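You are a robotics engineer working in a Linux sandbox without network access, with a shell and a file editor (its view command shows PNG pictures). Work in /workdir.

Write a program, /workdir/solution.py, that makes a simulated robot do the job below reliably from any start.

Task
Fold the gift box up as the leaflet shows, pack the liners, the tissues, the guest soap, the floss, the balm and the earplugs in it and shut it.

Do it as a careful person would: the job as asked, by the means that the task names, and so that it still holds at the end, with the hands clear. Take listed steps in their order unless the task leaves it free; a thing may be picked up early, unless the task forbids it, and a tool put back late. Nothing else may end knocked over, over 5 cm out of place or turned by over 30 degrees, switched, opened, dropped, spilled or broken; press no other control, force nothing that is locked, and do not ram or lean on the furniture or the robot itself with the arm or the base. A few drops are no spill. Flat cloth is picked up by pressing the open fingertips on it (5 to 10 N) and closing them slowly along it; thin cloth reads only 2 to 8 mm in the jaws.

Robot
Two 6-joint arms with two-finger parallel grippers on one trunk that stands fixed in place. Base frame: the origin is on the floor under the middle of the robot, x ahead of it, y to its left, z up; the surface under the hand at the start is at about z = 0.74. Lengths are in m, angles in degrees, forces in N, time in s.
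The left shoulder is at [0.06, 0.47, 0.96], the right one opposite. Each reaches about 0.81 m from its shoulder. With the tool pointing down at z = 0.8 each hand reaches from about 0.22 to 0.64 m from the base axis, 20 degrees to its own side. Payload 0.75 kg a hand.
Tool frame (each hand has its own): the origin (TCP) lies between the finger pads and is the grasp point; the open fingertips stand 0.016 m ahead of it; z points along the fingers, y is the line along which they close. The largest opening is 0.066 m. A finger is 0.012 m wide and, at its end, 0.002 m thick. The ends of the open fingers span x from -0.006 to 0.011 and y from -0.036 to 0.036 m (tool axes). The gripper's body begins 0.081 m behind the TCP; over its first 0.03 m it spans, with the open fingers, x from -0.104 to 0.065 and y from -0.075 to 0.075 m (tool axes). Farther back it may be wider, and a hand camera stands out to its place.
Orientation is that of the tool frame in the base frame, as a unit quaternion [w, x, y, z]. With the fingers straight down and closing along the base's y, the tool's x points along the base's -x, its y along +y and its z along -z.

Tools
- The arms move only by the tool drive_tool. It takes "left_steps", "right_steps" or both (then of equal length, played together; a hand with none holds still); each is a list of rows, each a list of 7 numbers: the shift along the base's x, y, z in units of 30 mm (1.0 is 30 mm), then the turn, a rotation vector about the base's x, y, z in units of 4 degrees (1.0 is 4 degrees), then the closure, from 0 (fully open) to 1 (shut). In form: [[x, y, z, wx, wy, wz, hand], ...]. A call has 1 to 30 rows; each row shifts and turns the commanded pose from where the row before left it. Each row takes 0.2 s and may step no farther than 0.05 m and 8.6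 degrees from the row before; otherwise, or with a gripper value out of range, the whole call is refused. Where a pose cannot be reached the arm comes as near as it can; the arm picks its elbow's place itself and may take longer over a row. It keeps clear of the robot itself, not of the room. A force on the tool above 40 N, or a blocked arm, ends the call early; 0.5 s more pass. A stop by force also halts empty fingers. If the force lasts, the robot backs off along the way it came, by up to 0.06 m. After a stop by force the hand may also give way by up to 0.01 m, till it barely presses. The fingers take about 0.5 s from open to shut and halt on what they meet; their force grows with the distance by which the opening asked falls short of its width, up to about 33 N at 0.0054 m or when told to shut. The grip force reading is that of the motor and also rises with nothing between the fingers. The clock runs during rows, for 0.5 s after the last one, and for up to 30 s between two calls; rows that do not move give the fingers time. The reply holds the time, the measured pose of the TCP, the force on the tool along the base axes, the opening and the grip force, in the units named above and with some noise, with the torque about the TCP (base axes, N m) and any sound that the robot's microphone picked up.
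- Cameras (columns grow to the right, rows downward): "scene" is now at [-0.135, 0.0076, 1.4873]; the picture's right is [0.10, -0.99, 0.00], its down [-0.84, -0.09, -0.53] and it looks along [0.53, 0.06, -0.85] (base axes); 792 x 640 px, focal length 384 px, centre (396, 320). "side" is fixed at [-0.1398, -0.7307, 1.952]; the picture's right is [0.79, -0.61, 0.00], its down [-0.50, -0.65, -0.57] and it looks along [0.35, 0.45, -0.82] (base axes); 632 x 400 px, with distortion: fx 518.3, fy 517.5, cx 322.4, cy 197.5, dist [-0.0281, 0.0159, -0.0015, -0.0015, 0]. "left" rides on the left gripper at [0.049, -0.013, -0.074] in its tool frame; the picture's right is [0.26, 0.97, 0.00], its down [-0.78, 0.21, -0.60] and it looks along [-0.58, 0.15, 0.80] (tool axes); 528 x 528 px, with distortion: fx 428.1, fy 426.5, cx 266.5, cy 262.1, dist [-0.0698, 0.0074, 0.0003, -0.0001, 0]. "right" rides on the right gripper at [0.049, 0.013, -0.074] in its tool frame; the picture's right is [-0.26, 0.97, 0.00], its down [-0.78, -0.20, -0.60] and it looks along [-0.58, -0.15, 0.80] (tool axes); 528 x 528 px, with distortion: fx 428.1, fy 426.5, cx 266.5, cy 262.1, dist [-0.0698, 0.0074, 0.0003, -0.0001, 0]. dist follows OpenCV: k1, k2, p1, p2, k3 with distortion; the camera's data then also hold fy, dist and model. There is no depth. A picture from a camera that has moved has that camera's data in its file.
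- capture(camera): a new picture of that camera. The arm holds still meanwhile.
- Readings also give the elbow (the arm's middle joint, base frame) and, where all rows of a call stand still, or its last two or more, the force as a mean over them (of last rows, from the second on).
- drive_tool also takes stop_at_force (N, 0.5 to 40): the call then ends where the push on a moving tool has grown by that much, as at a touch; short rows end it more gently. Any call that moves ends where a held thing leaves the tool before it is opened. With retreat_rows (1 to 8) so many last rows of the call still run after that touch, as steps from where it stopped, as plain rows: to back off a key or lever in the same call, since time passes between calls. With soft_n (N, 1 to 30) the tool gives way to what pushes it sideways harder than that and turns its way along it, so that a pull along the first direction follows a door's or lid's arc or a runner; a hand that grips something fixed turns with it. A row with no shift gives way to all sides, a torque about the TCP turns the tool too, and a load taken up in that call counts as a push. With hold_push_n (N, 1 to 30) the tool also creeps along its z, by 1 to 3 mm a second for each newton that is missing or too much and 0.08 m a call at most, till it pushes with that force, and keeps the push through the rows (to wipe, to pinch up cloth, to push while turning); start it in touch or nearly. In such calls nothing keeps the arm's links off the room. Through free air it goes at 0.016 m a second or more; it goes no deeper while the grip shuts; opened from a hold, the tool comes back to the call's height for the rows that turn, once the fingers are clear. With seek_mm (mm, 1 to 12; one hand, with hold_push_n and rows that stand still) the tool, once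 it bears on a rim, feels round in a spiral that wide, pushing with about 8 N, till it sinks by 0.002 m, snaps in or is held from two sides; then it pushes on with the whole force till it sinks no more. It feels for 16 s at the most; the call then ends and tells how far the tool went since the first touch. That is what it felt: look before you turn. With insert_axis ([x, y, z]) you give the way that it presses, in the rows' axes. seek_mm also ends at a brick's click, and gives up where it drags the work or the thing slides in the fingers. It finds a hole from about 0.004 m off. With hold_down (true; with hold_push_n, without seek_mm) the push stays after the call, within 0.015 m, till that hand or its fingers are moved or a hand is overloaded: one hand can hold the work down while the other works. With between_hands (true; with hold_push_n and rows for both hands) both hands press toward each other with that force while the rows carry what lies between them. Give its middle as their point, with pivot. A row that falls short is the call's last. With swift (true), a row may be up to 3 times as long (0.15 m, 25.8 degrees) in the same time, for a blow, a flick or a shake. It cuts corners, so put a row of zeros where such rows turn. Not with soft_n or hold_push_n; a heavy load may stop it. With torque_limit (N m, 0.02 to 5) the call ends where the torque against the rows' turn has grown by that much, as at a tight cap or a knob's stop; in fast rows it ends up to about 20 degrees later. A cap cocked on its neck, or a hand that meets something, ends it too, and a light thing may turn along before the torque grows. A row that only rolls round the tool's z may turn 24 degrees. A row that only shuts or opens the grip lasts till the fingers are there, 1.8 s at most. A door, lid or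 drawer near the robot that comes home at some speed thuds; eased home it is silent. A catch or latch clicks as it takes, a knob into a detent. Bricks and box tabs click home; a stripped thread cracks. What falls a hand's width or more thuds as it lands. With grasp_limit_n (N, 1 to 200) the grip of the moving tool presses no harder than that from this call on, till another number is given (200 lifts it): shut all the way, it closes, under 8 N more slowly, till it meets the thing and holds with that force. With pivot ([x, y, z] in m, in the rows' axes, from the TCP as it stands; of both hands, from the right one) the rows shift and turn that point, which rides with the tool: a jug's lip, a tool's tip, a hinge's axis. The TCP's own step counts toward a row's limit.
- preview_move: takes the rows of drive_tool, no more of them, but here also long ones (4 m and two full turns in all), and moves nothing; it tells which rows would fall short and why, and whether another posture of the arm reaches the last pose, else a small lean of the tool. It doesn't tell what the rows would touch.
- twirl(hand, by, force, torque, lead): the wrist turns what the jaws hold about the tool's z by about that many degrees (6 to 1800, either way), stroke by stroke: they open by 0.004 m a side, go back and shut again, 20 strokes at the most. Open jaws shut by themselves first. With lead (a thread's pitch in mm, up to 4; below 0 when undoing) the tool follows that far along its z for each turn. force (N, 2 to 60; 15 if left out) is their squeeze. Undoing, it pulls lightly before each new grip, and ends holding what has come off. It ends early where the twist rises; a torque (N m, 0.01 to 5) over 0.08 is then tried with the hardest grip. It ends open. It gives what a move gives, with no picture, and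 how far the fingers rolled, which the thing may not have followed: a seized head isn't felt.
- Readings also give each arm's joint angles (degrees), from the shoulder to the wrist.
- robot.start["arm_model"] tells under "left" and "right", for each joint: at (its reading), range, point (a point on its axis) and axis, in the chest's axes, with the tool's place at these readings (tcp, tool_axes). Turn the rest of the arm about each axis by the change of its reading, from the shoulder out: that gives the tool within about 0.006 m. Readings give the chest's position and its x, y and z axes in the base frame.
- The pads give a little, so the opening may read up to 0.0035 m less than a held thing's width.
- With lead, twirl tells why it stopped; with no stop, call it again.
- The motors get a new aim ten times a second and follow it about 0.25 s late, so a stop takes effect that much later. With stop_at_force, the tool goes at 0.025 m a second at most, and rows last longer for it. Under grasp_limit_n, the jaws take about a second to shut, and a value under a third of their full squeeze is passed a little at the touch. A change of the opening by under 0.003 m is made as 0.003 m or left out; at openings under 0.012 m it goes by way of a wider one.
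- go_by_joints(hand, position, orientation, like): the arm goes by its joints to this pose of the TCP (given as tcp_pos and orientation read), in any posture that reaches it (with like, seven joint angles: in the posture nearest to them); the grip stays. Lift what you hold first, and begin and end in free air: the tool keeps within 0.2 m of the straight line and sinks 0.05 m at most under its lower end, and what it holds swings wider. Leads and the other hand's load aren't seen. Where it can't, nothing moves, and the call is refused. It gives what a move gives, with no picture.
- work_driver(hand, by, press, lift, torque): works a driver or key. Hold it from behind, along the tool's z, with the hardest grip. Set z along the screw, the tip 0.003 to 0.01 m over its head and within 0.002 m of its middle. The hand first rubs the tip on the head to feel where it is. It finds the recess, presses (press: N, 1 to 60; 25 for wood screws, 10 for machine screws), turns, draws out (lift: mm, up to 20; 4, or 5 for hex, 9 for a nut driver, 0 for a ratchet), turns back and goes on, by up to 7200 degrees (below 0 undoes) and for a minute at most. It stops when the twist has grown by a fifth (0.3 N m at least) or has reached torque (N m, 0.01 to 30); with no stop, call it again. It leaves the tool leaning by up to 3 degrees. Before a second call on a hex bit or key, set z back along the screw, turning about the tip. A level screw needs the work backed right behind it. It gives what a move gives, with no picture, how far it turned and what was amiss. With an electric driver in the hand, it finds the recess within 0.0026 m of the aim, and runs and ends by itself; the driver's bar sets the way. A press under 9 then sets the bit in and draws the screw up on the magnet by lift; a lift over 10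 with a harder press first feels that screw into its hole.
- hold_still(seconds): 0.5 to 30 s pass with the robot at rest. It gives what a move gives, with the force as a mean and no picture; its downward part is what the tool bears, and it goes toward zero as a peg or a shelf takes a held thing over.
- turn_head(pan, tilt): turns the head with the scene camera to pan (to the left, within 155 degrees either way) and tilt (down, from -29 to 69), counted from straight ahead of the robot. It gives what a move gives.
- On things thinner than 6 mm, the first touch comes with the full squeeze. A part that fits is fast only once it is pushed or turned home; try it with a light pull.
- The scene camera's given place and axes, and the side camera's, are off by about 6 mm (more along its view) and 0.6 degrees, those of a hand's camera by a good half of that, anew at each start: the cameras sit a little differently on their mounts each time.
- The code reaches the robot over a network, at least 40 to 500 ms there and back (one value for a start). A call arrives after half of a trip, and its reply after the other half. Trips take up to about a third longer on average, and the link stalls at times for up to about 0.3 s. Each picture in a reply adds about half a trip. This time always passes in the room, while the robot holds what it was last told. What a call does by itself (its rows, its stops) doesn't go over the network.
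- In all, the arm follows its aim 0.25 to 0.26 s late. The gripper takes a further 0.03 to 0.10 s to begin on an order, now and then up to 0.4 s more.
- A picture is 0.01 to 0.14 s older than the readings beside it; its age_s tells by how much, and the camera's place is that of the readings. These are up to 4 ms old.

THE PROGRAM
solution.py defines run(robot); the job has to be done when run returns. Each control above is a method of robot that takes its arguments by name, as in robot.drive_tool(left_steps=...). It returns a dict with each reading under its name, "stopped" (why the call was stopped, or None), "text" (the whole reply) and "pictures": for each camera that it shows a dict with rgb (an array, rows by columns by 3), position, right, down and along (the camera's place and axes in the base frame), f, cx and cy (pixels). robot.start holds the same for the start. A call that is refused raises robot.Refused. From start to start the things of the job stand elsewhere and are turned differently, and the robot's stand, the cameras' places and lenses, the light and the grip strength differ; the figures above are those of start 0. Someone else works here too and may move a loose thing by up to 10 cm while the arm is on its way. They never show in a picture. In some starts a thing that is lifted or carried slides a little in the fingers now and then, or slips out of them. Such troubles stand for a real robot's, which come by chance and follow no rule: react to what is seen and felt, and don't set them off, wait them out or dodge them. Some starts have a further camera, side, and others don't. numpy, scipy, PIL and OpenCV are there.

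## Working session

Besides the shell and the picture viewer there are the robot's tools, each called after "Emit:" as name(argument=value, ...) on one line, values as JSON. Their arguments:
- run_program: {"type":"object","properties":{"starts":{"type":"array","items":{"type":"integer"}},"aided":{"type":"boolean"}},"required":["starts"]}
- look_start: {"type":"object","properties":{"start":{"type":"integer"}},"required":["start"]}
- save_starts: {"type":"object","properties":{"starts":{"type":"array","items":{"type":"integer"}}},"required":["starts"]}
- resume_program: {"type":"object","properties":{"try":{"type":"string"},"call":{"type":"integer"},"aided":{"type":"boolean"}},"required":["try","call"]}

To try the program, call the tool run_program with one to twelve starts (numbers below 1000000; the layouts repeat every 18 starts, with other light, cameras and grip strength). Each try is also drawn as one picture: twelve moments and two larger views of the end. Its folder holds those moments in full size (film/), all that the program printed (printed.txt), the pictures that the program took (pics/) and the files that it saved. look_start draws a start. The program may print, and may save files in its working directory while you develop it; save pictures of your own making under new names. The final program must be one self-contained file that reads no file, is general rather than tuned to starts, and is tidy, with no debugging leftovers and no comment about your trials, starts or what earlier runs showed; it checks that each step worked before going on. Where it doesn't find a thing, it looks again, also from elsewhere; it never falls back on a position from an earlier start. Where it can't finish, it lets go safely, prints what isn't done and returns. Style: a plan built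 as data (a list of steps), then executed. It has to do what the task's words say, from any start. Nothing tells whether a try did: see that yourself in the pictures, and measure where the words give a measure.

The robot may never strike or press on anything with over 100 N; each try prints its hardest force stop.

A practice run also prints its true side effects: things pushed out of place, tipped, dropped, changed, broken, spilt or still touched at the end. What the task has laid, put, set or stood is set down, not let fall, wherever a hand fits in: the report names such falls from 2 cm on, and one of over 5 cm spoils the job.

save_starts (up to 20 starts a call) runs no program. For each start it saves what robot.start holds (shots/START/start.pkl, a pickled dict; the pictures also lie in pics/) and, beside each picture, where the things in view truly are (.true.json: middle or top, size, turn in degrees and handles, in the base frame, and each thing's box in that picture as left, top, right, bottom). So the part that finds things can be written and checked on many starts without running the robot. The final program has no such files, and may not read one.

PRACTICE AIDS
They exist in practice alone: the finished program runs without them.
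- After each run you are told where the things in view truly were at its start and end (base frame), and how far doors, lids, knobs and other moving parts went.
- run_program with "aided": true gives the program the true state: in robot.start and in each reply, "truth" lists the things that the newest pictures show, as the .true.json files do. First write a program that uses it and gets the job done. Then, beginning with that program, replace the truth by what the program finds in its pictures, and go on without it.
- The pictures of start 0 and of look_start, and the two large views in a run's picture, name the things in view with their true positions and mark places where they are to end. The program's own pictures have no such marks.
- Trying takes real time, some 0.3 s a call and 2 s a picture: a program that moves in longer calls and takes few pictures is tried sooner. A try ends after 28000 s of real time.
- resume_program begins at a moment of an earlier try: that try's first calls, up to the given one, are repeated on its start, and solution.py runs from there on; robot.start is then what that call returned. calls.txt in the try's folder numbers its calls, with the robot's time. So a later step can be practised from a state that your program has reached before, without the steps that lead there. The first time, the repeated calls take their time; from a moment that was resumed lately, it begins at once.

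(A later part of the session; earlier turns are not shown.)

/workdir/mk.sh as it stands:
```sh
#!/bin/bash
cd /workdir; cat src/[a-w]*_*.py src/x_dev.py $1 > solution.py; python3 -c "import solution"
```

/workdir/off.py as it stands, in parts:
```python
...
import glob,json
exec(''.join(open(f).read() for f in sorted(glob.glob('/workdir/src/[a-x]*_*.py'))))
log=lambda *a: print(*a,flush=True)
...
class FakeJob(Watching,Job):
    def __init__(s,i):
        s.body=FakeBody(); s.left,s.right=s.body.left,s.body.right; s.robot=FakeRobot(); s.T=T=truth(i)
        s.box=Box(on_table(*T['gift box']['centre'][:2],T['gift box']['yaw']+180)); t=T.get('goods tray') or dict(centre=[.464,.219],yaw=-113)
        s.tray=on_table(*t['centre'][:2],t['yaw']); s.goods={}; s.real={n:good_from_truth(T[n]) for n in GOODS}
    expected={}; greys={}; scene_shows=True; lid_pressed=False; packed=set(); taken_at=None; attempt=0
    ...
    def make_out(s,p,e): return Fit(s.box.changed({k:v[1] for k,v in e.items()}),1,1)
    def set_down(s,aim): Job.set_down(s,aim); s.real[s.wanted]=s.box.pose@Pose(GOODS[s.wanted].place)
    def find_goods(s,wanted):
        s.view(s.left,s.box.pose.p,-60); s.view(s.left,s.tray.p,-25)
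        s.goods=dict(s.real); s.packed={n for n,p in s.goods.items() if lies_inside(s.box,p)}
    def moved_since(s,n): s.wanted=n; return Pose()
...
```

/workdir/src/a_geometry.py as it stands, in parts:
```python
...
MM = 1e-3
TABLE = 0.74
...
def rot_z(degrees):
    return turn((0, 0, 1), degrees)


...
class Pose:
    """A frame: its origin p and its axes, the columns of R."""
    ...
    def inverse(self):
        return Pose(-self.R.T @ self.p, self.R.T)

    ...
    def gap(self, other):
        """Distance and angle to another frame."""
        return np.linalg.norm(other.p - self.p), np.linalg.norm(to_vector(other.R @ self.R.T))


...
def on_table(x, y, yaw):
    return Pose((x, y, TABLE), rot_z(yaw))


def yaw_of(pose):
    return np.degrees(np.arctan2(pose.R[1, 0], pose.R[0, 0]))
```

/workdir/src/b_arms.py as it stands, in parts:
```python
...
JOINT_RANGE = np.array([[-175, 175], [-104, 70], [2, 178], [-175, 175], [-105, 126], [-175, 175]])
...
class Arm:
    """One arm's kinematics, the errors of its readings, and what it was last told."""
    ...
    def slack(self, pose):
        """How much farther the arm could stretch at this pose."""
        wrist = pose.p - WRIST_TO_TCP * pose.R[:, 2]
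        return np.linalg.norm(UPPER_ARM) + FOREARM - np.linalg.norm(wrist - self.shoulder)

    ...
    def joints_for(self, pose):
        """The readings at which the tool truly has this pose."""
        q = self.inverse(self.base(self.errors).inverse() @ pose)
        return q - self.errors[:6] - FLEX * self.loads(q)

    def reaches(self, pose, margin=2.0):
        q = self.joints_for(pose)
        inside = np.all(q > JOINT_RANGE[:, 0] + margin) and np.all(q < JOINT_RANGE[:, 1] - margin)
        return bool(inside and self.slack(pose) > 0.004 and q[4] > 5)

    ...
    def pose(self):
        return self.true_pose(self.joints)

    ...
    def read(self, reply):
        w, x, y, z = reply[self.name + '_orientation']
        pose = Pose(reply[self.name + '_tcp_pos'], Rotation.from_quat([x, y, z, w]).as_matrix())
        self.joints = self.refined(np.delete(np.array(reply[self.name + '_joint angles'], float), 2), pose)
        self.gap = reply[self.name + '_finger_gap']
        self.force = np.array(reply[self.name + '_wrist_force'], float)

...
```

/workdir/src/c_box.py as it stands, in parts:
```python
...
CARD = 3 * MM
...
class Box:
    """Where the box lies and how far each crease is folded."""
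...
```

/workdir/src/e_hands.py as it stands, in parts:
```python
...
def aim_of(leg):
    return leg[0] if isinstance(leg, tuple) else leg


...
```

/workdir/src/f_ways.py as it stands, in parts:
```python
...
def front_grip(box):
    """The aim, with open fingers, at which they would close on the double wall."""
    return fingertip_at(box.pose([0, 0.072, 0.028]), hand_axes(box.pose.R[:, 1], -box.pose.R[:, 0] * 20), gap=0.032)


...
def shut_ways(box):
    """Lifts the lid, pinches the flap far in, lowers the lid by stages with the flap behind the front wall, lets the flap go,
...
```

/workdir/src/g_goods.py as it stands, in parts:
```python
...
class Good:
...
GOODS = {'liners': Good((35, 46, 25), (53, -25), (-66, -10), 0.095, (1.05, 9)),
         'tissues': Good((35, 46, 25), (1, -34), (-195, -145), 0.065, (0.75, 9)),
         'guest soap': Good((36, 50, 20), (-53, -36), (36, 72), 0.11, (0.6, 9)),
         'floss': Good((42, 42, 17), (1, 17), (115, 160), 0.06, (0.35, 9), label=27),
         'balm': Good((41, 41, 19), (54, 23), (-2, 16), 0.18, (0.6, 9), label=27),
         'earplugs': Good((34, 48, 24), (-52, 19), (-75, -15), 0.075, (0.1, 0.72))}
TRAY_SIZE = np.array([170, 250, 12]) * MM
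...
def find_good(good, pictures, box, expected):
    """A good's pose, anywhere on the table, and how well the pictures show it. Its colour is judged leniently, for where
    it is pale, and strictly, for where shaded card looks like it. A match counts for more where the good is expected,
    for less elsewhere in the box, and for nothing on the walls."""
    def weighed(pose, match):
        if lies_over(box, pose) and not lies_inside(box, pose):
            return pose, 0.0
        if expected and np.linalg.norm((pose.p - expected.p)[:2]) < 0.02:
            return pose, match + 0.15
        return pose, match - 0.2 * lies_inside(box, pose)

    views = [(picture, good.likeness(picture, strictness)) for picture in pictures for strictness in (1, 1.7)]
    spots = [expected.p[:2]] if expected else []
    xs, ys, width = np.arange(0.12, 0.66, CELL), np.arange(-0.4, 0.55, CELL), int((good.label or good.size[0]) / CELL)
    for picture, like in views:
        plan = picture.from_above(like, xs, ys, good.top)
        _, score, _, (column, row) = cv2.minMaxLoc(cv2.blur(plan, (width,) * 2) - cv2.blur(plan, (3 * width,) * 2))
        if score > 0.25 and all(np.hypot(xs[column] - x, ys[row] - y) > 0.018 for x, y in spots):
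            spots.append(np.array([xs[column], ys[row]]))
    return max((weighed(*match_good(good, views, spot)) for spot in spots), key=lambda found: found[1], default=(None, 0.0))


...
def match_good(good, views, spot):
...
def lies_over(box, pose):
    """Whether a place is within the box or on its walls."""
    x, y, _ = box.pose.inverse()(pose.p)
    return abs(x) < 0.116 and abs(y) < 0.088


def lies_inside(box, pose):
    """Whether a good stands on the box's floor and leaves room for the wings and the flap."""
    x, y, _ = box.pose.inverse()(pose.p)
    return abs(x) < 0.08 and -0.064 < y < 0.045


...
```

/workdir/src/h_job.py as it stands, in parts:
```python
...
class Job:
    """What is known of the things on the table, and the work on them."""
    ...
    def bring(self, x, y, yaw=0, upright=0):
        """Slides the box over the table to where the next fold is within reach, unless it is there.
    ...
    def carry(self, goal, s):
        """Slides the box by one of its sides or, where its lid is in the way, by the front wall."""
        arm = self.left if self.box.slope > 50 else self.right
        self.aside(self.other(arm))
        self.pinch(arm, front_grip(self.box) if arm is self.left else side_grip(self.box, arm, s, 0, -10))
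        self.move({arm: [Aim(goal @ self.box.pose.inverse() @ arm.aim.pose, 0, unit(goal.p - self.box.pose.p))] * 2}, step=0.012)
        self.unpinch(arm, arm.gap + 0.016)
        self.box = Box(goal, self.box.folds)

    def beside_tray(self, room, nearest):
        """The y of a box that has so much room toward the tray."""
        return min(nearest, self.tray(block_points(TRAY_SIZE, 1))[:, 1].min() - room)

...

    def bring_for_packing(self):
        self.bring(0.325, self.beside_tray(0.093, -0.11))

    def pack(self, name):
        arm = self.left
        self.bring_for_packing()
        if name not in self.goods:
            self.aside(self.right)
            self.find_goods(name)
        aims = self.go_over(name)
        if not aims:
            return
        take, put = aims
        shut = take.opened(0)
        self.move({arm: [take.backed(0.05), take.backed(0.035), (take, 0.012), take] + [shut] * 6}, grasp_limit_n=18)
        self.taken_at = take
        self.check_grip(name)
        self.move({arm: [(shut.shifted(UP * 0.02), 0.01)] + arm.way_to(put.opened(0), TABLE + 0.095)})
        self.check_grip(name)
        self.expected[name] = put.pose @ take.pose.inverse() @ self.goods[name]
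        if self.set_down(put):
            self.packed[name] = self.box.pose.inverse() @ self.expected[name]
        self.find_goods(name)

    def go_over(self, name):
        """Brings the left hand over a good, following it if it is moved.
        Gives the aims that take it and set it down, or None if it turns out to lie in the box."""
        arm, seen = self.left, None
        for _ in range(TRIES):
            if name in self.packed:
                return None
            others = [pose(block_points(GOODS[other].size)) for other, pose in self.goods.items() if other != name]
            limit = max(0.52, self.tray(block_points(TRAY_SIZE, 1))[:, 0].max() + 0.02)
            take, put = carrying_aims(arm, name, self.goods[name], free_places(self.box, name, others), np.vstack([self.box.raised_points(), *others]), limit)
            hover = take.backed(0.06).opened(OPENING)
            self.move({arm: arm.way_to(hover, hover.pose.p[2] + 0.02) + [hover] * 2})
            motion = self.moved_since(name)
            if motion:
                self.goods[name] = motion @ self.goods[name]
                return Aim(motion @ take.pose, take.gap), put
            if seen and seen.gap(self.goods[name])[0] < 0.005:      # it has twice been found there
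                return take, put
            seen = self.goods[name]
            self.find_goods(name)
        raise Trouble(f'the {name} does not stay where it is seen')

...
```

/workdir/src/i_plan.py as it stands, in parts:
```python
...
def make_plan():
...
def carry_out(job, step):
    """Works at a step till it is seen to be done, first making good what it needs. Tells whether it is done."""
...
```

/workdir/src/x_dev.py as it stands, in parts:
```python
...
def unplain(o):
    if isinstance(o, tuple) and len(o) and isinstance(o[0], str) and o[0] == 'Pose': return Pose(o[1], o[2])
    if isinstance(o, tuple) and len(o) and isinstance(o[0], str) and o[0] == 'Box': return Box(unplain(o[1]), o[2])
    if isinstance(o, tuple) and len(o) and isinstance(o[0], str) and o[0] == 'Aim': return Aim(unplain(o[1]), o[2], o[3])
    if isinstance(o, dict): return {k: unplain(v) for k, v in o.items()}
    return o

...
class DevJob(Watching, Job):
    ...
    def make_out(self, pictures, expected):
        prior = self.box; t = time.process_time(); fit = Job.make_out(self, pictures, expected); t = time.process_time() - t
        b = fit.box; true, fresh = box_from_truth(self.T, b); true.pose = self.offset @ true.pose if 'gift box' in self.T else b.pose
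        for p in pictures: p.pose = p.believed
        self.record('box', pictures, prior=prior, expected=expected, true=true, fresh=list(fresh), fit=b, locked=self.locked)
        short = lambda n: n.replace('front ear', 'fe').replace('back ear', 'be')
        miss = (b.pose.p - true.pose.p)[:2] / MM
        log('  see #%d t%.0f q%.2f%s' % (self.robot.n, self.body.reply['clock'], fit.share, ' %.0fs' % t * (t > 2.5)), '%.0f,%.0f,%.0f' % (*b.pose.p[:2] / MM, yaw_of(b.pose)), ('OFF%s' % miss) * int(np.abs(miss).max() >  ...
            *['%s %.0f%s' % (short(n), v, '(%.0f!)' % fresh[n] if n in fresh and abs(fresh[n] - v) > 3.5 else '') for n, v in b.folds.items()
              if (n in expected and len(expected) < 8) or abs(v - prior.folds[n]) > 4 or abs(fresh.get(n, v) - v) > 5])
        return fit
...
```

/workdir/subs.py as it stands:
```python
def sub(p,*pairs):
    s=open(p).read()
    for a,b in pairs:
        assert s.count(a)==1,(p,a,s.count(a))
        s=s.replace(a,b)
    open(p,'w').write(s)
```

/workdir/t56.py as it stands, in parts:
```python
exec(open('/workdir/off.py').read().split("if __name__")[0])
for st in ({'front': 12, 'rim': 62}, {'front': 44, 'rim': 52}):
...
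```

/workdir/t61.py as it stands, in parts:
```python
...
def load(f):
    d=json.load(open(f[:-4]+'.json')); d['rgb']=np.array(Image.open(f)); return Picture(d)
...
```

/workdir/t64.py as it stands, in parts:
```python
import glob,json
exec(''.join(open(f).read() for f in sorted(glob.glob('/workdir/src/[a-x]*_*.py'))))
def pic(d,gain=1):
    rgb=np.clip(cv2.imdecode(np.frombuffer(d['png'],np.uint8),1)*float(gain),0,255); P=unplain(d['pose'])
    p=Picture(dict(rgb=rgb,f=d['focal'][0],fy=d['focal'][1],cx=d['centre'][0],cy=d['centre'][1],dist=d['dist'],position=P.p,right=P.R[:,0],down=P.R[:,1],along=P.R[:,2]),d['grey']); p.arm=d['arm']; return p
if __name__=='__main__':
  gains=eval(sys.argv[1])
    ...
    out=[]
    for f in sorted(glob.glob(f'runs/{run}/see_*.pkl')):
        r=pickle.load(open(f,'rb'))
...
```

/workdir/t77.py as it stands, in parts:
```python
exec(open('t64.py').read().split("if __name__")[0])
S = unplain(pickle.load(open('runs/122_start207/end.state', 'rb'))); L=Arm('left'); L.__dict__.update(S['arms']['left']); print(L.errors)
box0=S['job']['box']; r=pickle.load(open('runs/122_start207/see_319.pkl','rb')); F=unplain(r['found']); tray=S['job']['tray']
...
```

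```bash
cd /workdir; sed -i "s/0.075, (0.1, 0.72))}/0.075, (0.1, 0.82))}/" src/g_goods.py; cat > t79.py <<'E'
import glob
src=''.join(open(f).read() for f in sorted(glob.glob('/workdir/src/[a-x]*_*.py'))).replace("    return max((weighed(*match_good(good, views, spot)) for spot in spots), key=lambda found: found[1], default=(None, 0.0))","    return [weighed(*match_good(good, views, spot)) for spot in spots]")
exec(src); exec('def pic'+open('t64.py').read().split('def pic')[1].split("if __name__")[0])
for run in sys.argv[1:]:
    fs=[(f,pickle.load(open(f,'rb'))) for f in sorted(glob.glob(f'runs/{run}/see_*.pkl'))[-40:]]
    gs=[r for f,r in fs if r['kind']=='goods' and len(r['pics'])>1 and (r['pics'][0]['arm'] and r['pics'][1]['arm'])]
    for hands in (0,1):
      res={n:[9,0,0,None] for n in GOODS}
      for r in [gs[0],gs[min(3,len(gs)-1)],gs[min(6,len(gs)-1)]][:3 - hands]:
        box=unplain(r['true']); F=unplain(r['goods']) or unplain(r['found'])
        if '213' in run and lies_over(box,F['earplugs']): F['earplugs']=box.pose@Pose((-.058,.029,0))
        pics=[pic(dict(d,grey=(.89,1.03,1.08)) if '109' in run and d['arm'] else d) for d in r['pics'] if d['arm'] or not hands]
        for n,g in GOODS.items():
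            if n not in F: continue
            c=find_good(g,pics,box,F[n] if lies_inside(box,F[n]) else None); R=res[n]
            true=max([(m,p.gap(F[n])[0]/MM) for p,m in c if np.linalg.norm((p.p-F[n].p)[:2])<.02],default=(0,0))
            if not lies_inside(box,F[n]): R[0]=min(R[0],true[0]); R[1]=max(R[1],true[1])
            for p,m in c:
                if np.linalg.norm((p.p-F[n].p)[:2])>.03 and m>R[2]: R[2]=m; R[3]=np.round(box.pose.inverse()(p.p)[:2]/MM).astype(int).tolist()
      print(run[4:],'HANDS' if hands else 'all  ',' | '.join('%s %.2f d%.0f%s'%(n[:4],R[0],R[1],' F%.2f%s'%(R[2],R[3]) if R[2]>.3 else '') for n,R in res.items()),flush=True)
E
python3 t79.py 122_start213 122_start212 122_start210 122_start207 121_start119 > /tmp/o1 2>&1 & python3 t79.py 121_start109 121_start22 117_start19 117_start25 117_start28 > /tmp/o2 2>&1; wait; cat /tmp/o1 /tmp/o2 | cut -c1-230
```

```text
start213 all   line 0.68 d1 | tiss 0.80 d1 | gues 0.93 d1 | flos 0.92 d0 | balm 0.81 d0 | earp 0.87 d0 F0.84[193, 429]
start213 HANDS line 0.68 d2 | tiss 0.78 d4 | gues 0.96 d1 | flos 0.94 d0 | balm 0.82 d1 | earp 0.84 d1
start212 all   line 0.79 d0 | tiss 0.85 d0 | gues 0.96 d0 | flos 0.91 d1 | balm 0.81 d1 | earp 0.92 d1
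start212 HANDS line 0.79 d1 | tiss 0.84 d1 | gues 0.97 d1 | flos 0.92 d0 | balm 0.81 d1 | earp 0.92 d1
start210 all   line 0.78 d1 | tiss 0.82 d1 | gues 0.88 d1 | flos 0.93 d0 | balm 0.82 d0 | earp 0.91 d0
start210 HANDS line 0.78 d0 | tiss 0.81 d1 | gues 0.95 d1 | flos 0.93 d0 | balm 0.82 d0 | earp 0.91 d0
start207 all   line 0.75 d0 | tiss 0.79 d0 | gues 0.90 d1 | flos 0.86 d0 | balm 0.81 d0 | earp 0.86 d0
start207 HANDS line 0.75 d0 | tiss 0.79 d1 | gues 0.90 d1 | flos 0.90 d1 | balm 0.82 d0 | earp 0.86 d1
start119 all   line 0.73 d2 | tiss 0.77 d2 | gues 0.87 d2 | flos 0.94 d1 | balm 0.81 d3 | earp 0.85 d1
start119 HANDS line 0.73 d2 | tiss 0.77 d1 | gues 0.87 d2 | flos 0.94 d1 | balm 0.83 d2 | earp 0.85 d1
start109 all   line 9.00 d0 | tiss 0.82 d3 | gues 0.86 d2 | flos 0.91 d1 | balm 0.78 d3 | earp 0.86 d2
start109 HANDS line 9.00 d0 | tiss 0.30 d7 | gues 0.84 d4 | flos 0.92 d1 | balm 0.81 d2 | earp 0.86 d3
start22 all   line 0.71 d1 | tiss 0.79 d2 | gues 0.93 d2 | flos 0.93 d2 | balm 0.82 d3 | earp 0.53 d8
start22 HANDS line 0.71 d1 | tiss 0.79 d2 | gues 0.93 d2 | flos 0.93 d2 | balm 0.82 d3 | earp 0.59 d8
start19 all   line 0.83 d3 | tiss 0.81 d2 | gues 0.93 d2 | flos 0.92 d2 | balm 0.81 d3 | earp 0.87 d3
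start19 HANDS line 0.80 d2 | tiss 0.81 d1 | gues 0.93 d2 | flos 0.92 d2 | balm 0.81 d2 | earp 0.85 d3
start25 all   line 0.77 d1 | tiss 0.83 d1 | gues 0.93 d2 | flos 0.94 d3 | balm 0.81 d2 | earp 0.82 d4
start25 HANDS line 0.77 d1 | tiss 0.83 d1 | gues 0.93 d2 | flos 0.94 d3 | balm 0.82 d2 | earp 0.84 d1
start28 all   line 0.80 d1 | tiss 0.83 d1 | gues 0.92 d2 | flos 0.94 d2 | balm 0.81 d2 | earp 0.83 d1
start28 HANDS line 0.80 d2 | tiss 0.83 d1 | gues 0.93 d1 | flos 0.94 d2 | balm 0.81 d2 | earp 0.82 d1
```

```bash
cd /workdir; python3 - <<'E'
s=open('off.py').read()
s=s.replace("def set_down(s,aim): Job.set_down(s,aim); s.real[s.wanted]=s.box.pose@Pose(GOODS[s.wanted].place)",
"def set_down(s,aim):\n        Job.set_down(s,aim); e=s.expected[s.wanted]; r=getattr(s,'rng',np.random.default_rng(0)); s.real[s.wanted]=Pose((*(e.p[:2]+r.normal([-.0015,.0045],[.002,.003])),TABLE+CARD),s.box.pose.R); return True")
s=s.replace("s.packed={n for n,p in s.goods.items() if lies_inside(s.box,p)}","s.packed={n:s.box.pose.inverse()@p for n,p in s.goods.items() if lies_inside(s.box,p)}")
s=s.replace("s.goods={}; s.real","s.goods={}; s.packed={}; s.expected={}; s.real")
open('off.py','w').write(s)
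E
cat > mc2.py <<'E'
src=open('/workdir/off.py').read().split("if __name__")[0].replace("exec(''.join(open(f).read() for f in sorted(glob.glob('/workdir/src/[a-x]*_*.py'))))","exec(''.join(open(f).read() for f in sorted(glob.glob('/workdir/src/[a-x]*_*.py'))).replace('    if best[0] < -0.2:','    SC.append((name[:4],best[0]))\\n    if best[0] < -0.2:'))")
SC=[]; exec(src)
folds=unplain(pickle.load(open('runs/122_start207/end.state','rb')))['job']['box'].folds
msgs=[]; log=print=lambda *a: msgs.append(' '.join(map(str,a)))
import builtins
for seed in range(int(sys.argv[1]),int(sys.argv[2])):
    j=FakeJob(seed%18); j.rng=r=np.random.default_rng(seed); j.check=True; j.room=lambda *a: None
    for a in (j.left,j.right): a.errors[:6]=r.normal(0,[.7,.7,1,2,2,2]); a.errors[12:15]=r.normal([0,2.3*a.side,3],.5)
    j.tray=on_table(*(j.tray.p[:2]+r.normal(0,.004,2)),yaw_of(j.tray)+r.normal(0,1.5))
    j.box=Box(on_table(.325+r.normal(0,.003),j.beside_tray(.093,-.11)+r.normal(0,.003),r.normal(0,1)),folds); j.body.clicks=2
    if len(sys.argv)>3:
        n=list(GOODS)[seed//18%6 if 0 else r.integers(6)]
        for _ in range(200):
            p=Pose(j.real[n].p+[*r.uniform(-.07,.07,2),0],rot_z(r.uniform(-25,25))@j.real[n].R); q=j.tray.inverse()(p.p)
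            if min(np.linalg.norm(p.p-o.p) for k,o in j.real.items() if k!=n)>.058 and j.box.pose.inverse()(p.p)[1]>.11: j.real[n]=p; break
    SC.clear(); msgs.clear(); ok=all(carry_out(j,step) for step in make_plan()[17:])
    builtins.print(seed,seed%18,'%.0f,%.0f'%tuple(j.box.pose.p[:2]/MM),'ok' if ok else 'FAILED',' '.join('%s %.2f'%s for s in SC[:8] if s[1]<.3),'|',' '.join('%d'%(j.box.pose.inverse()(j.real[n].p)[1]/MM) for n in('floss','balm','earplugs')),*sorted({' '.join(m.split())[:80] for m in msgs})[:3],flush=True)
E
time (python3 mc2.py 0 18 > /tmp/o1 2>&1 & python3 mc2.py 18 36 m > /tmp/o2 2>&1; wait); cat /tmp/o1 /tmp/o2 | cut -c1-230
```

```text
0 0 329,-112 ok  | 20 34 29
1 1 324,-106 ok  | 25 37 30
2 2 326,-109 ok  | 22 37 23
3 3 330,-108 ok  | 24 36 33
4 4 323,-109 ok  | 22 31 25
5 5 327,-110 ok  | 22 34 27
6 6 323,-110 ok tiss 0.30 | 26 27 27
7 7 324,-114 ok  | 21 29 26
8 8 326,-115 ok  | 18 36 36
9 9 326,-127 ok  | 19 30 26
10 10 322,-112 ok  | 20 26 33 UNREACHABLE left [0] of 3 in <genexpr>/pack/go_over
11 11 320,-109 ok  | 21 38 27
12 12 324,-111 ok  | 20 28 21
13 13 326,-104 ok  | 29 35 31
14 14 326,-111 ok  | 22 34 28
15 15 320,-109 ok  | 19 32 19
16 16 326,-110 ok  | 20 36 22
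17 17 328,-130 ok tiss 0.26 | 36 34 20
18 0 325,-112 ok  | 26 40 28
19 1 329,-110 ok  | 23 30 23
20 2 329,-114 ok  | 30 26 15
21 3 326,-112 ok  | 26 29 27
22 4 321,-108 ok  | 26 28 33
23 5 324,-112 ok  | 24 30 37
24 6 326,-115 ok  | 20 35 27
25 7 325,-111 ok  | 29 33 26
26 8 326,-112 ok  | 22 35 29
27 9 324,-132 ok line -0.03 tiss 0.29 | 24 28 32
28 10 318,-107 ok  | 26 29 20
29 11 328,-101 ok  | 24 26 16 UNREACHABLE right [0] of 6 in <genexpr>/shut UNREACHABLE right [5] of 6 in <genexpr>/shut
30 12 320,-109 ok  | 22 32 23
31 13 325,-110 ok flos 0.16 | 21 35 22
32 14 324,-110 ok  | 28 29 33
33 15 327,-114 ok  | 30 28 28
34 16 325,-112 ok  | 27 31 31
35 17 323,-131 ok earp 0.25 | 22 23 28
real	1m0.777s
user	1m59.952s
sys	0m0.088s
```

```bash
cd /workdir; cat > /tmp/e.py <<'E'
from subs import sub
sub('src/h_job.py',
('''    def bring_for_packing(self):
        self.bring(0.325, self.beside_tray(0.093, -0.11))

''',''),
('''        arm = self.left
        self.bring_for_packing()
''','''        arm = self.left
        self.bring(0.325, self.beside_tray(0.093, -0.11))
'''),
('''        self.bring_for_packing()
        left, right, grip''','''        self.bring(0.322, self.beside_tray(0.093, -0.115))
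        left, right, grip'''),
("hover.pose.p[2] + 0.02)","hover.pose.p[2] + 0.01)"))
E
python3 /tmp/e.py; cat > t80.py <<'E'
exec(open('t64.py').read().split("if __name__")[0])
for run in ('122_start210','122_start212','122_start213'):
  S = unplain(pickle.load(open(f'runs/{run}/end.state' if '213' in run else f'runs/{run}/s23.state', 'rb'))); R=Arm('right'); R.__dict__.update(S['arms']['right']); L=Arm('left'); L.__dict__.update(S['arms']['left'])
  out=[]
  for X,Y in ((.325,-.11),(.322,-.104),(.33,-.107),(.333,-.115),(.311,-.115),(.322,-.126),(.322,-.142)):
    box=Box(on_table(X,Y,0),S['job']['box'].folds); lift,pinch,lower,free,press=shut_ways(box); A=[aim_of(a) for a in lift+pinch+sum(lower,[])+free+press]
    out.append('%.0f,%.0f: R%.0f %d L%.0f'%(X/MM,Y/MM,min(R.slack(a.pose) for a in A)/MM,sum(not R.reaches(a.pose) for a in A),L.slack(front_grip(box).pose)/MM))
  print(run,*out,sep=' | ')
E
python3 t80.py; python3 mc2.py 9 12; ./mk.sh exp.py; cat exp.py; grep -n "packed" src/*.py | cut -c1-170
```

```text
122_start210 | 325,-110: R24 0 L62 | 322,-104: R19 0 L69 | 330,-107: R19 0 L63 | 333,-115: R26 0 L55 | 311,-115: R33 0 L62 | 322,-126: R40 0 L48 | 322,-142: R55 0 L33
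122_start212 | 325,-110: R24 0 L62 | 322,-104: R19 0 L69 | 330,-107: R19 0 L63 | 333,-115: R26 0 L55 | 311,-115: R33 0 L62 | 322,-126: R40 0 L48 | 322,-142: R55 0 L33
122_start213 | 325,-110: R24 0 L62 | 322,-104: R19 0 L69 | 330,-107: R19 0 L63 | 333,-115: R26 0 L55 | 311,-115: R33 0 L62 | 322,-126: R40 0 L48 | 322,-142: R55 0 L33
9 9 326,-127 ok  | 19 30 26
10 10 322,-112 ok  | 20 26 33
11 11 320,-109 ok  | 21 38 27
class Quiet(DevJob):
    def check_grip(self, name):
        if abs(self.left.gap - GOODS[name].size[0]) > .003: log('  grip %.1f' % (self.left.gap / MM))
        DevJob.check_grip(self, name)
def run(robot): dev_run(Quiet(robot))
src/h_job.py:22:        self.packed = {}                # the poses, in the box's frame, of those that lie in it
src/h_job.py:144:            self.goods = {name: self.box.pose @ pose for name, pose in self.packed.items()}
src/h_job.py:147:                if match > (0.75 if name in self.packed else 0.42):
src/h_job.py:149:            self.packed = {name: self.box.pose.inverse() @ pose for name, pose in self.goods.items() if lies_inside(self.box, pose)}
src/h_job.py:447:            self.packed[name] = self.box.pose.inverse() @ self.expected[name]
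src/h_job.py:455:            if name in self.packed:
src/i_plan.py:40:    packing = [Step(f'pack the {name}', Job.pack, (name,), lambda job, name=name: name in job.packed) for name in GOODS]
src/i_plan.py:68:    print('The box is folded, packed and shut.')
src/x_dev.py:130:            log('  goods #%d t%.0f in %d' % (self.robot.n, self.body.reply['clock'], len(self.packed)), *['MISSING ' + n for n in GOODS if n not in self.
src/x_dev.py:131:                *([np.round(self.box.pose.inverse()(self.goods[wanted].p)[:2] / MM)] if wanted in self.packed and wanted in self.goods else []))
src/x_dev.py:144:        S = dict(n=self.robot.n, clicks=self.body.clicks, arms={k: dict(a.__dict__) for k, a in self.body.arms.items()}, job={k: getattr(self, k) for k i
```

```bash
cd /workdir; cat > t80.py <<'E'
exec(open('t64.py').read().split("if __name__")[0])
print(JOINT_RANGE.tolist())
for run in ('122_start210','122_start212','122_start213','122_start207'):
  S = unplain(pickle.load(open(f'runs/{run}/end.state' if run[-3:] in '213 207' else f'runs/{run}/s23.state', 'rb'))); R=Arm('right'); R.__dict__.update(S['arms']['right'])
  out=[]
  for X,Y,W in ((.325,-.11,0),(.322,-.104,0),(.33,-.107,0),(.322,-.115,3),(.322,-.115,-3),(.311,-.115,0),(.322,-.135,0)):
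    box=Box(on_table(X,Y,W),S['job']['box'].folds); lift,pinch,lower,free,press=shut_ways(box); A=[aim_of(a) for a in lift+pinch+sum(lower,[])+free+press]
    Q=np.array([R.joints_for(a.pose) for a in A]); M=np.minimum(Q-JOINT_RANGE[:,0],JOINT_RANGE[:,1]-Q); i,j=np.unravel_index(M.argmin(),M.shape)
    out.append('%.0f,%.0f,%d: j%d m%.1f @%d q4min %.0f'%(X/MM,Y/MM,W,j,M.min(),i,Q[:,4].min()))
  print(run[-3:],R.errors[:6],*out,sep=' | ')
E
python3 t80.py
```

```text
[[-175, 175], [-104, 70], [2, 178], [-175, 175], [-105, 126], [-175, 175]]
210 | [-1.   0.  -0.   1.7  0.8 -2.7] | 325,-110,0: j1 m5.4 @53 q4min 33 | 322,-104,0: j1 m3.8 @53 q4min 34 | 330,-107,0: j1 m3.9 @53 q4min 34 | 322,-115,3: j1 m9.2 @53 q4min 31 | 322,-115,-3: j1 m5.0 @53 q4min 32 | 311,-115,0: j1 m8.1 @53 q4min 33 | 322,-135,0: j1 m12.1 @53 q4min 30
212 | [-0.2 -0.2  0.  -1.4  1.9 -0.1] | 325,-110,0: j1 m4.8 @53 q4min 32 | 322,-104,0: j1 m3.1 @53 q4min 32 | 330,-107,0: j1 m3.3 @53 q4min 33 | 322,-115,3: j1 m8.7 @53 q4min 30 | 322,-115,-3: j1 m4.4 @53 q4min 31 | 311,-115,0: j1 m7.6 @53 q4min 32 | 322,-135,0: j1 m11.6 @53 q4min 29
213 | [-1.5 -0.1 -0.   4.1 -0.6  1.2] | 325,-110,0: j1 m4.5 @52 q4min 35 | 322,-104,0: j1 m2.8 @52 q4min 35 | 330,-107,0: j1 m2.9 @52 q4min 35 | 322,-115,3: j1 m8.5 @52 q4min 33 | 322,-115,-3: j1 m4.1 @52 q4min 33 | 311,-115,0: j1 m7.4 @52 q4min 34 | 322,-135,0: j1 m11.4 @52 q4min 32
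207 | [-1.7  0.4 -0.3  3.8  1.9  0.9] | 325,-110,0: j1 m4.3 @52 q4min 33 | 322,-104,0: j1 m2.6 @52 q4min 32 | 330,-107,0: j1 m2.7 @52 q4min 33 | 322,-115,3: j1 m8.4 @52 q4min 30 | 322,-115,-3: j1 m3.9 @52 q4min 31 | 311,-115,0: j1 m7.3 @52 q4min 32 | 322,-135,0: j1 m11.4 @52 q4min 30
```

```bash
cd /workdir; sed -i 's/self.bring(0.322, self.beside_tray(0.093, -0.115))/self.bring(0.322, self.beside_tray(0.093, -0.117))/' src/h_job.py; ./mk.sh exp.py; python3 -c "import ast;ast.parse(open('solution.py').read())"; cp -r src /tmp/src_bak9
```

```text
(no output)
```

Emit:
run_program(starts=[225,231,214,211])

```text
start 225: the program ran to its end; ended at 1181 s after 416 calls; force stops 0; side effects: none; picture: runs/123_start225/film.png
truly, at the start (base frame, m): gift box middle [0.34, -0.287, 0.741], turned -166.0 degrees; liners middle [0.429, 0.173, 0.757], turned -105.0 degrees; gift box inside top [0.34, -0.289, 0.743], turned -166.0 degrees; tissues middle [0.333, 0.118, 0.757], turned -101.0 degrees; guest soap middle [0.353, 0.193, 0.754], turned -109.0 degrees; floss middle [0.389, 0.023, 0.752], turned 160.0 degrees; balm middle [0.409, 0.098, 0.753], turned 175.0 degrees; earplugs middle [0.313, 0.043, 0.756], turned -103.0 degrees; goods tray middle [0.371, 0.108, 0.746], turned 165.0 degrees; gift box wall top middle [0.308, -0.161, 0.741], turned to -0.0 degrees (shut 90.0, open 0.0); gift box inner wall middle [0.301, -0.134, 0.741], turned to -0.0 degrees (shut 90.0, open 0.0); gift box front wall middle [0.315, -0.189, 0.741], turned to -0.0 degrees (shut 90.0, open 0.0); gift box left front ear middle [0.437, -0.157, 0.741], turned to -0.0 degrees (shut 90.0, open 0.0); gift box left side middle [0.462, -0.256, 0.741], turned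 to 0.0 degrees (shut 90.0, open 0.0); gift box leaflet middle [0.639, -0.01, 0.873], turned -82.0 degrees; gift box right side middle [0.217, -0.318, 0.741], turned to 0.0 degrees (shut 90.0, open 0.0)
truly, at the end (base frame, m): gift box middle [0.322, -0.108, 0.741], turned 179.0 degrees; liners middle [0.373, -0.129, 0.756], turned 90.0 degrees; gift box inside top [0.322, -0.11, 0.743], turned 179.0 degrees; tissues middle [0.323, -0.14, 0.756], turned 90.0 degrees; guest soap middle [0.267, -0.141, 0.753], turned 90.0 degrees; floss middle [0.32, -0.085, 0.751], turned 90.0 degrees; balm middle [0.374, -0.078, 0.752], turned 133.0 degrees; earplugs middle [0.27, -0.067, 0.755], turned -91.0 degrees; gift box wall top middle [0.323, -0.035, 0.792], turned to 83.2 degrees (shut 90.0, open 0.0); gift box left back ear middle [0.394, -0.183, 0.767], turned to 89.4 degrees (shut 90.0, open 0.0); gift box back wall middle [0.32, -0.186, 0.767], turned to 87.4 degrees (shut 90.0, open 0.0); gift box lid flap middle [0.323, -0.043, 0.773], turned to 87.8 degrees (shut 90.0, open 0.0); gift box front wall middle [0.323, -0.032, 0.767], turned to 89.5 degrees (shut 90.0, open 0.0); gift box inner wall middle [0.323, -0.039, 0.768], turned to 96.0 degrees (shut 90.0, open 0.0); gift box lid middle [0.322, -0.116, 0.792], turned to 91.8 degrees (shut 90.0, open 0.0); gift box left lid wing middle [0.419, -0.114, 0.773], turned to 88.4 degrees (shut 90.0, open 0.0)
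truly, parts that move: gift box wall top turns from 90 (shut) to 0 (open) degrees: -0 at the start, -0.4 to 115.6 on the way, 83.2 at the end; gift box inner wall turns from 90 (shut) to 0 (open) degrees: -0 at the start, -0 to 109.8 on the way, 96 at the end; gift box front wall turns from 90 (shut) to 0 (open) degrees: -0 at the start, -0.3 to 90.4 on the way, 89.5 at the end; gift box left front ear turns from 90 (shut) to 0 (open) degrees: -0 at the start, -51.8 to 103.2 on the way, 89.6 at the end; gift box left side turns from 90 (shut) to 0 (open) degrees: 0 at the start, 0 to 154.7 on the way, 89.7 at the end; gift box right side turns from 90 (shut) to 0 (open) degrees: 0 at the start, -0.1 to 148.8 on the way, 89.5 at the end; gift box back wall turns from 90 (shut) to 0 (open) degrees: -0 at the start, -2.8 to 90.5 on the way, 87.4 at the end; gift box lid turns from 90 (shut) to 0 (open) degrees: 0 at the start, -6 to 91.9 on the way, 91.8 at the end

start 231: the program ran to its end; ended at 1162 s after 422 calls; force stops 0; side effects: none; picture: runs/123_start231/film.png
truly, at the start (base frame, m): gift box middle [0.412, -0.143, 0.741], turned 164.0 degrees; liners middle [0.508, 0.321, 0.757], turned -83.0 degrees; gift box inside top [0.412, -0.145, 0.743], turned 164.0 degrees; tissues middle [0.441, 0.234, 0.757], turned -79.0 degrees; guest soap middle [0.431, 0.311, 0.754], turned -87.0 degrees; floss middle [0.528, 0.166, 0.752], turned -178.0 degrees; balm middle [0.518, 0.244, 0.753], turned -163.0 degrees; earplugs middle [0.45, 0.157, 0.756], turned -81.0 degrees; gift box right front ear middle [0.319, -0.01, 0.741], turned to -0.0 degrees (shut 90.0, open 0.0); gift box right side middle [0.29, -0.109, 0.741], turned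 to 0.0 degrees (shut 90.0, open 0.0); gift box front wall middle [0.44, -0.045, 0.741], turned to -0.0 degrees (shut 90.0, open 0.0); gift box wall top middle [0.448, -0.018, 0.741], turned to -0.0 degrees (shut 90.0, open 0.0); gift box inner wall middle [0.455, 0.009, 0.741], turned to -0.0 degrees (shut 90.0, open 0.0); gift box right back ear middle [0.263, -0.206, 0.741], turned to 0.0 degrees (shut 90.0, open 0.0); gift box back wall middle [0.385, -0.241, 0.741], turned to -0.0 degrees (shut 90.0, open 0.0); gift box left front ear middle [0.562, -0.079, 0.741], turned to -0.0 degrees (shut 90.0, open 0.0)
truly, at the end (base frame, m): gift box middle [0.319, -0.096, 0.741], turned 179.0 degrees; liners middle [0.371, -0.121, 0.756], turned 89.0 degrees; gift box inside top [0.319, -0.097, 0.743], turned 179.0 degrees; tissues middle [0.316, -0.13, 0.756], turned -95.0 degrees; guest soap middle [0.261, -0.128, 0.753], turned -90.0 degrees; floss middle [0.317, -0.072, 0.751], turned 91.0 degrees; balm middle [0.374, -0.066, 0.752], turned 125.0 degrees; earplugs middle [0.262, -0.07, 0.755], turned 89.0 degrees; gift box wall top middle [0.32, -0.022, 0.792], turned to 87.7 degrees (shut 90.0, open 0.0); gift box left back ear middle [0.391, -0.17, 0.767], turned to 89.4 degrees (shut 90.0, open 0.0); gift box right front ear middle [0.248, -0.021, 0.766], turned to 89.6 degrees (shut 90.0, open 0.0); gift box back wall middle [0.317, -0.173, 0.767], turned to 87.5 degrees (shut 90.0, open 0.0); gift box front wall middle [0.32, -0.019, 0.767], turned to 89.4 degrees (shut 90.0, open 0.0); gift box lid flap middle [0.32, -0.03, 0.77], turned to 86.9 degrees (shut 90.0, open 0.0); gift box inner wall middle [0.32, -0.026, 0.767], turned to 91.5 degrees (shut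 90.0, open 0.0); gift box lid middle [0.318, -0.103, 0.791], turned to 92.8 degrees (shut 90.0, open 0.0)
truly, parts that move: gift box right front ear turns from 90 (shut) to 0 (open) degrees: -0 at the start, -30 to 104.6 on the way, 89.6 at the end; gift box right side turns from 90 (shut) to 0 (open) degrees: 0 at the start, -0.1 to 148.7 on the way, 90.6 at the end; gift box front wall turns from 90 (shut) to 0 (open) degrees: -0 at the start, -0.1 to 90.5 on the way, 89.4 at the end; gift box wall top turns from 90 (shut) to 0 (open) degrees: -0 at the start, -0.3 to 114.7 on the way, 87.7 at the end; gift box inner wall turns from 90 (shut) to 0 (open) degrees: -0 at the start, -0 to 110.1 on the way, 91.5 at the end; gift box right back ear turns from 90 (shut) to 0 (open) degrees: 0 at the start, -30.5 to 112.9 on the way, 90 at the end; gift box back wall turns from 90 (shut) to 0 (open) degrees: -0 at the start, -1.6 to 90.5 on the way, 87.5 at the end; gift box left front ear turns from 90 (shut) to 0 (open) degrees: -0 at the start, -68.4 to 102.2 on the way, 89.6 at the end

start 214: the program ran to its end; ended at 1145 s after 415 calls; force stops 0; side effects: none; picture: runs/123_start214/film.png
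truly, at the start (base frame, m): gift box middle [0.339, -0.138, 0.741], turned -178.0 degrees; liners middle [0.446, 0.136, 0.757], turned -178.0 degrees; gift box inside top [0.339, -0.139, 0.743], turned -178.0 degrees; tissues middle [0.365, 0.212, 0.757], turned -174.0 degrees; guest soap middle [0.444, 0.214, 0.754], turned 178.0 degrees; floss middle [0.29, 0.132, 0.752], turned 87.0 degrees; balm middle [0.368, 0.134, 0.753], turned 102.0 degrees; earplugs middle [0.288, 0.21, 0.756], turned -176.0 degrees; gift box front wall middle [0.336, -0.036, 0.741], turned to -0.0 degrees (shut 90.0, open 0.0); goods tray middle [0.367, 0.173, 0.746], turned 92.0 degrees; gift box wall top middle [0.336, -0.008, 0.741], turned to -0.0 degrees (shut 90.0, open 0.0); gift box right front ear middle [0.21, -0.039, 0.741], turned to -0.0 degrees (shut 90.0, open 0.0); gift box inner wall middle [0.335, 0.02, 0.741], turned to -0.0 degrees (shut 90.0, open 0.0); gift box right side middle [0.213, -0.141, 0.741], turned to 0.0 degrees (shut 90.0, open 0.0); gift box left front ear middle [0.463, -0.032, 0.741], turned to -0.0 degrees (shut 90.0, open 0.0); gift box back wall middle [0.342, -0.24, 0.741], turned to -0.0 degrees (shut 90.0, open 0.0)
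truly, at the end (base frame, m): gift box middle [0.323, -0.095, 0.741], turned -180.0 degrees; liners middle [0.377, -0.113, 0.756], turned 91.0 degrees; gift box inside top [0.323, -0.097, 0.743], turned -180.0 degrees; tissues middle [0.324, -0.126, 0.756], turned 87.0 degrees; guest soap middle [0.267, -0.121, 0.753], turned 89.0 degrees; floss middle [0.316, -0.071, 0.751], turned 90.0 degrees; balm middle [0.374, -0.058, 0.752], turned 63.0 degrees; earplugs middle [0.263, -0.059, 0.755], turned -89.0 degrees; gift box left back ear middle [0.397, -0.168, 0.767], turned to 89.4 degrees (shut 90.0, open 0.0); gift box wall top middle [0.322, -0.021, 0.792], turned to 83.3 degrees (shut 90.0, open 0.0); gift box back wall middle [0.323, -0.173, 0.767], turned to 87.4 degrees (shut 90.0, open 0.0); gift box right front ear middle [0.25, -0.022, 0.767], turned to 89.6 degrees (shut 90.0, open 0.0); gift box lid middle [0.323, -0.102, 0.793], turned to 91.6 degrees (shut 90.0, open 0.0); gift box lid flap middle [0.322, -0.03, 0.773], turned to 87.9 degrees (shut 90.0, open 0.0); gift box front wall middle [0.322, -0.018, 0.767], turned to 89.5 degrees (shut 90.0, open 0.0); gift box inner wall middle [0.322, -0.025, 0.768], turned to 95.8 degrees (shut 90.0, open 0.0)
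truly, parts that move: gift box front wall turns from 90 (shut) to 0 (open) degrees: -0 at the start, -0.3 to 90.5 on the way, 89.5 at the end; gift box wall top turns from 90 (shut) to 0 (open) degrees: -0 at the start, -0.3 to 114.3 on the way, 83.3 at the end; gift box right front ear turns from 90 (shut) to 0 (open) degrees: -0 at the start, -32 to 108 on the way, 89.6 at the end; gift box inner wall turns from 90 (shut) to 0 (open) degrees: -0 at the start, -0 to 110.9 on the way, 95.8 at the end; gift box right side turns from 90 (shut) to 0 (open) degrees: 0 at the start, -0.1 to 149.2 on the way, 89.5 at the end; gift box left front ear turns from 90 (shut) to 0 (open) degrees: -0 at the start, -65.6 to 102.4 on the way, 89.6 at the end; gift box back wall turns from 90 (shut) to 0 (open) degrees: -0 at the start, -1.7 to 90.5 on the way, 87.4 at the end; gift box lid flap turns from 90 (shut) to 0 (open) degrees: 0 at the start, -1.8 to 140 on the way, 87.9 at the end

start 211: the program ran to its end; ended at 1162 s after 412 calls; force stops 0; side effects: none; picture: runs/123_start211/film.png
truly, at the start (base frame, m): gift box middle [0.351, -0.198, 0.741], turned -160.0 degrees; liners middle [0.334, 0.166, 0.757], turned -6.0 degrees; gift box inside top [0.352, -0.2, 0.743], turned -160.0 degrees; tissues middle [0.403, 0.08, 0.757], turned -2.0 degrees; guest soap middle [0.325, 0.088, 0.754], turned -10.0 degrees; floss middle [0.489, 0.149, 0.752], turned -101.0 degrees; balm middle [0.411, 0.158, 0.753], turned -86.0 degrees; earplugs middle [0.481, 0.072, 0.756], turned -4.0 degrees; goods tray middle [0.407, 0.119, 0.746], turned -96.0 degrees; gift box front wall middle [0.316, -0.103, 0.741], turned to -0.0 degrees (shut 90.0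, open 0.0); gift box wall top middle [0.306, -0.076, 0.741], turned to -0.0 degrees (shut 90.0, open 0.0); gift box inner wall middle [0.297, -0.05, 0.741], turned to -0.0 degrees (shut 90.0, open 0.0); gift box left front ear middle [0.434, -0.058, 0.741], turned to -0.0 degrees (shut 90.0, open 0.0); gift box right front ear middle [0.197, -0.146, 0.741], turned to -0.0 degrees (shut 90.0, open 0.0); gift box left side middle [0.47, -0.154, 0.741], turned to 0.0 degrees (shut 90.0, open 0.0); gift box right side middle [0.232, -0.242, 0.741], turned to 0.0 degrees (shut 90.0, open 0.0)
truly, at the end (base frame, m): gift box middle [0.313, -0.091, 0.741], turned -180.0 degrees; liners middle [0.365, -0.111, 0.756], turned 98.0 degrees; gift box inside top [0.313, -0.093, 0.743], turned -180.0 degrees; tissues middle [0.314, -0.126, 0.756], turned -91.0 degrees; guest soap middle [0.258, -0.122, 0.753], turned 91.0 degrees; floss middle [0.309, -0.065, 0.751], turned 180.0 degrees; balm middle [0.363, -0.055, 0.752], turned -131.0 degrees; earplugs middle [0.261, -0.061, 0.755], turned -89.0 degrees; gift box left back ear middle [0.386, -0.165, 0.766], turned to 89.4 degrees (shut 90.0, open 0.0); gift box wall top middle [0.313, -0.018, 0.792], turned to 87.6 degrees (shut 90.0, open 0.0); gift box back wall middle [0.313, -0.169, 0.767], turned to 87.4 degrees (shut 90.0, open 0.0); gift box right front ear middle [0.24, -0.018, 0.767], turned to 89.6 degrees (shut 90.0, open 0.0); gift box front wall middle [0.313, -0.014, 0.767], turned to 89.5 degrees (shut 90.0, open 0.0); gift box lid middle [0.313, -0.098, 0.792], turned to 92.3 degrees (shut 90.0, open 0.0); gift box lid flap middle [0.313, -0.026, 0.771], turned to 86.7 degrees (shut 90.0, open 0.0); gift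 box inner wall middle [0.313, -0.021, 0.767], turned to 92.3 degrees (shut 90.0, open 0.0)
truly, parts that move: gift box front wall turns from 90 (shut) to 0 (open) degrees: -0 at the start, -0.2 to 90.5 on the way, 89.5 at the end; gift box wall top turns from 90 (shut) to 0 (open) degrees: -0 at the start, -0.4 to 115.5 on the way, 87.6 at the end; gift box inner wall turns from 90 (shut) to 0 (open) degrees: -0 at the start, -0.1 to 110.8 on the way, 92.3 at the end; gift box left front ear turns from 90 (shut) to 0 (open) degrees: -0 at the start, -57.6 to 102.4 on the way, 89.6 at the end; gift box right front ear turns from 90 (shut) to 0 (open) degrees: -0 at the start, -29.2 to 106.7 on the way, 89.6 at the end; gift box left side turns from 90 (shut) to 0 (open) degrees: 0 at the start, 0 to 156.3 on the way, 90 at the end; gift box right side turns from 90 (shut) to 0 (open) degrees: 0 at the start, -0.1 to 148.6 on the way, 89.6 at the end; gift box right lid wing turns from 90 (shut) to 0 (open) degrees: 0 at the start, 0 to 101 on the way, 88.4 at the end
```

```bash
cd /workdir; for s in 225 231 214 211; do echo "#### $s"; grep -v "^==\|^  see\|^surveyed" runs/123_start$s/log.txt | cut -c1-170 | tr '\n' ';' | cut -c1-900; echo; tail -n 7 runs/123_start$s/log.txt | grep see | cut -c1-160; done
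```

```text
#### 225
   #216 drive_tool: stopped in row 6 (left hand): the held thing left the tool; the commanded pose is now the measured one;   #222 drive_tool: heard: click, click;  goods #320 t944 in 0;  goods #332 t979 in 1 [ 49. -22.];  goods #344 t1012 in 2 [ -2. -32.];  goods #356 t1045 in 3 [-57. -35.];  goods #367 t1068 in 4 [-6. 20.];  goods #378 t1091 in 5 [50. 27.];  goods #389 t1114 in 6 [-55.  36.];END #416;

  see #393 t1123 q0.91 321,-126,0 
  see #410 t1170 q0.88 3s 319,-109,-1  back 86 lid 91 flap 85 wing+ 84 be- 83 wing- 92
  see #416 t1180 q0.85 321,-109,-1  back 86 lid 96 flap 81
#### 231
   #220 drive_tool: heard: click, click;  goods #316 t914 in 0;  goods #328 t946 in 1 [ 53. -22.];  goods #339 t969 in 2 [  0. -30.];  goods #350 t993 in 3 [-56. -31.];  goods #361 t1016 in 4 [ 1. 20.];  goods #372 t1038 in 5 [58. 26.];  goods #384 t1069 in 6 [-52.  22.];END #422;

  see #388 t1077 q0.92 328,-107,-1 
  see #399 t1106 q0.92 324,-116,-1 
  see #416 t1152 q0.87 3s 324,-99,-1  back 89 lid 92 flap 70 be+ 84 wing+ 84 wing- 92
  see #422 t1161 q0.92 324,-97,-1  back 90 lid 92 be+ 90
#### 214
   #223 drive_tool: heard: click, click;  goods #321 t923 in 0;  goods #333 t960 in 1 [ 51. -19.];  goods #344 t985 in 2 [ -2. -31.];  goods #355 t1008 in 3 [-56. -28.];  goods #366 t1029 in 4 [-5. 20.];  goods #377 t1051 in 5 [54. 32.];  goods #388 t1079 in 6 [-58.  32.];END #415;

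  see #392 t1088 q0.87 319,-109,1 
  see #409 t1135 q0.86 3s 319,-92,0  back 89 lid 93 flap 69 be+ 80 wing+ 92 be- 80 wing- 92
  see #415 t1145 q0.85 319,-93,0  back 89 lid 92 be- 84
#### 211
   #222 drive_tool: heard: click, click;  goods #318 t932 in 0;  goods #329 t961 in 1 [ 51. -21.];  goods #340 t985 in 2 [ -1. -33.];  goods #351 t1013 in 3 [-56. -31.];  goods #362 t1036 in 4 [-3. 22.];  goods #373 t1058 in 5 [52. 30.];  goods #385 t1094 in 6 [-49.  26.];END #412;

  see #389 t1103 q0.92 321,-112,1 
  see #406 t1150 q0.89 4s 320,-97,-0  back 93 lid 86 flap 71 wing+ 92 wing- 84
  see #412 t1161 q0.86 320,-91,0  back 88 lid 91 wing+ 84
```

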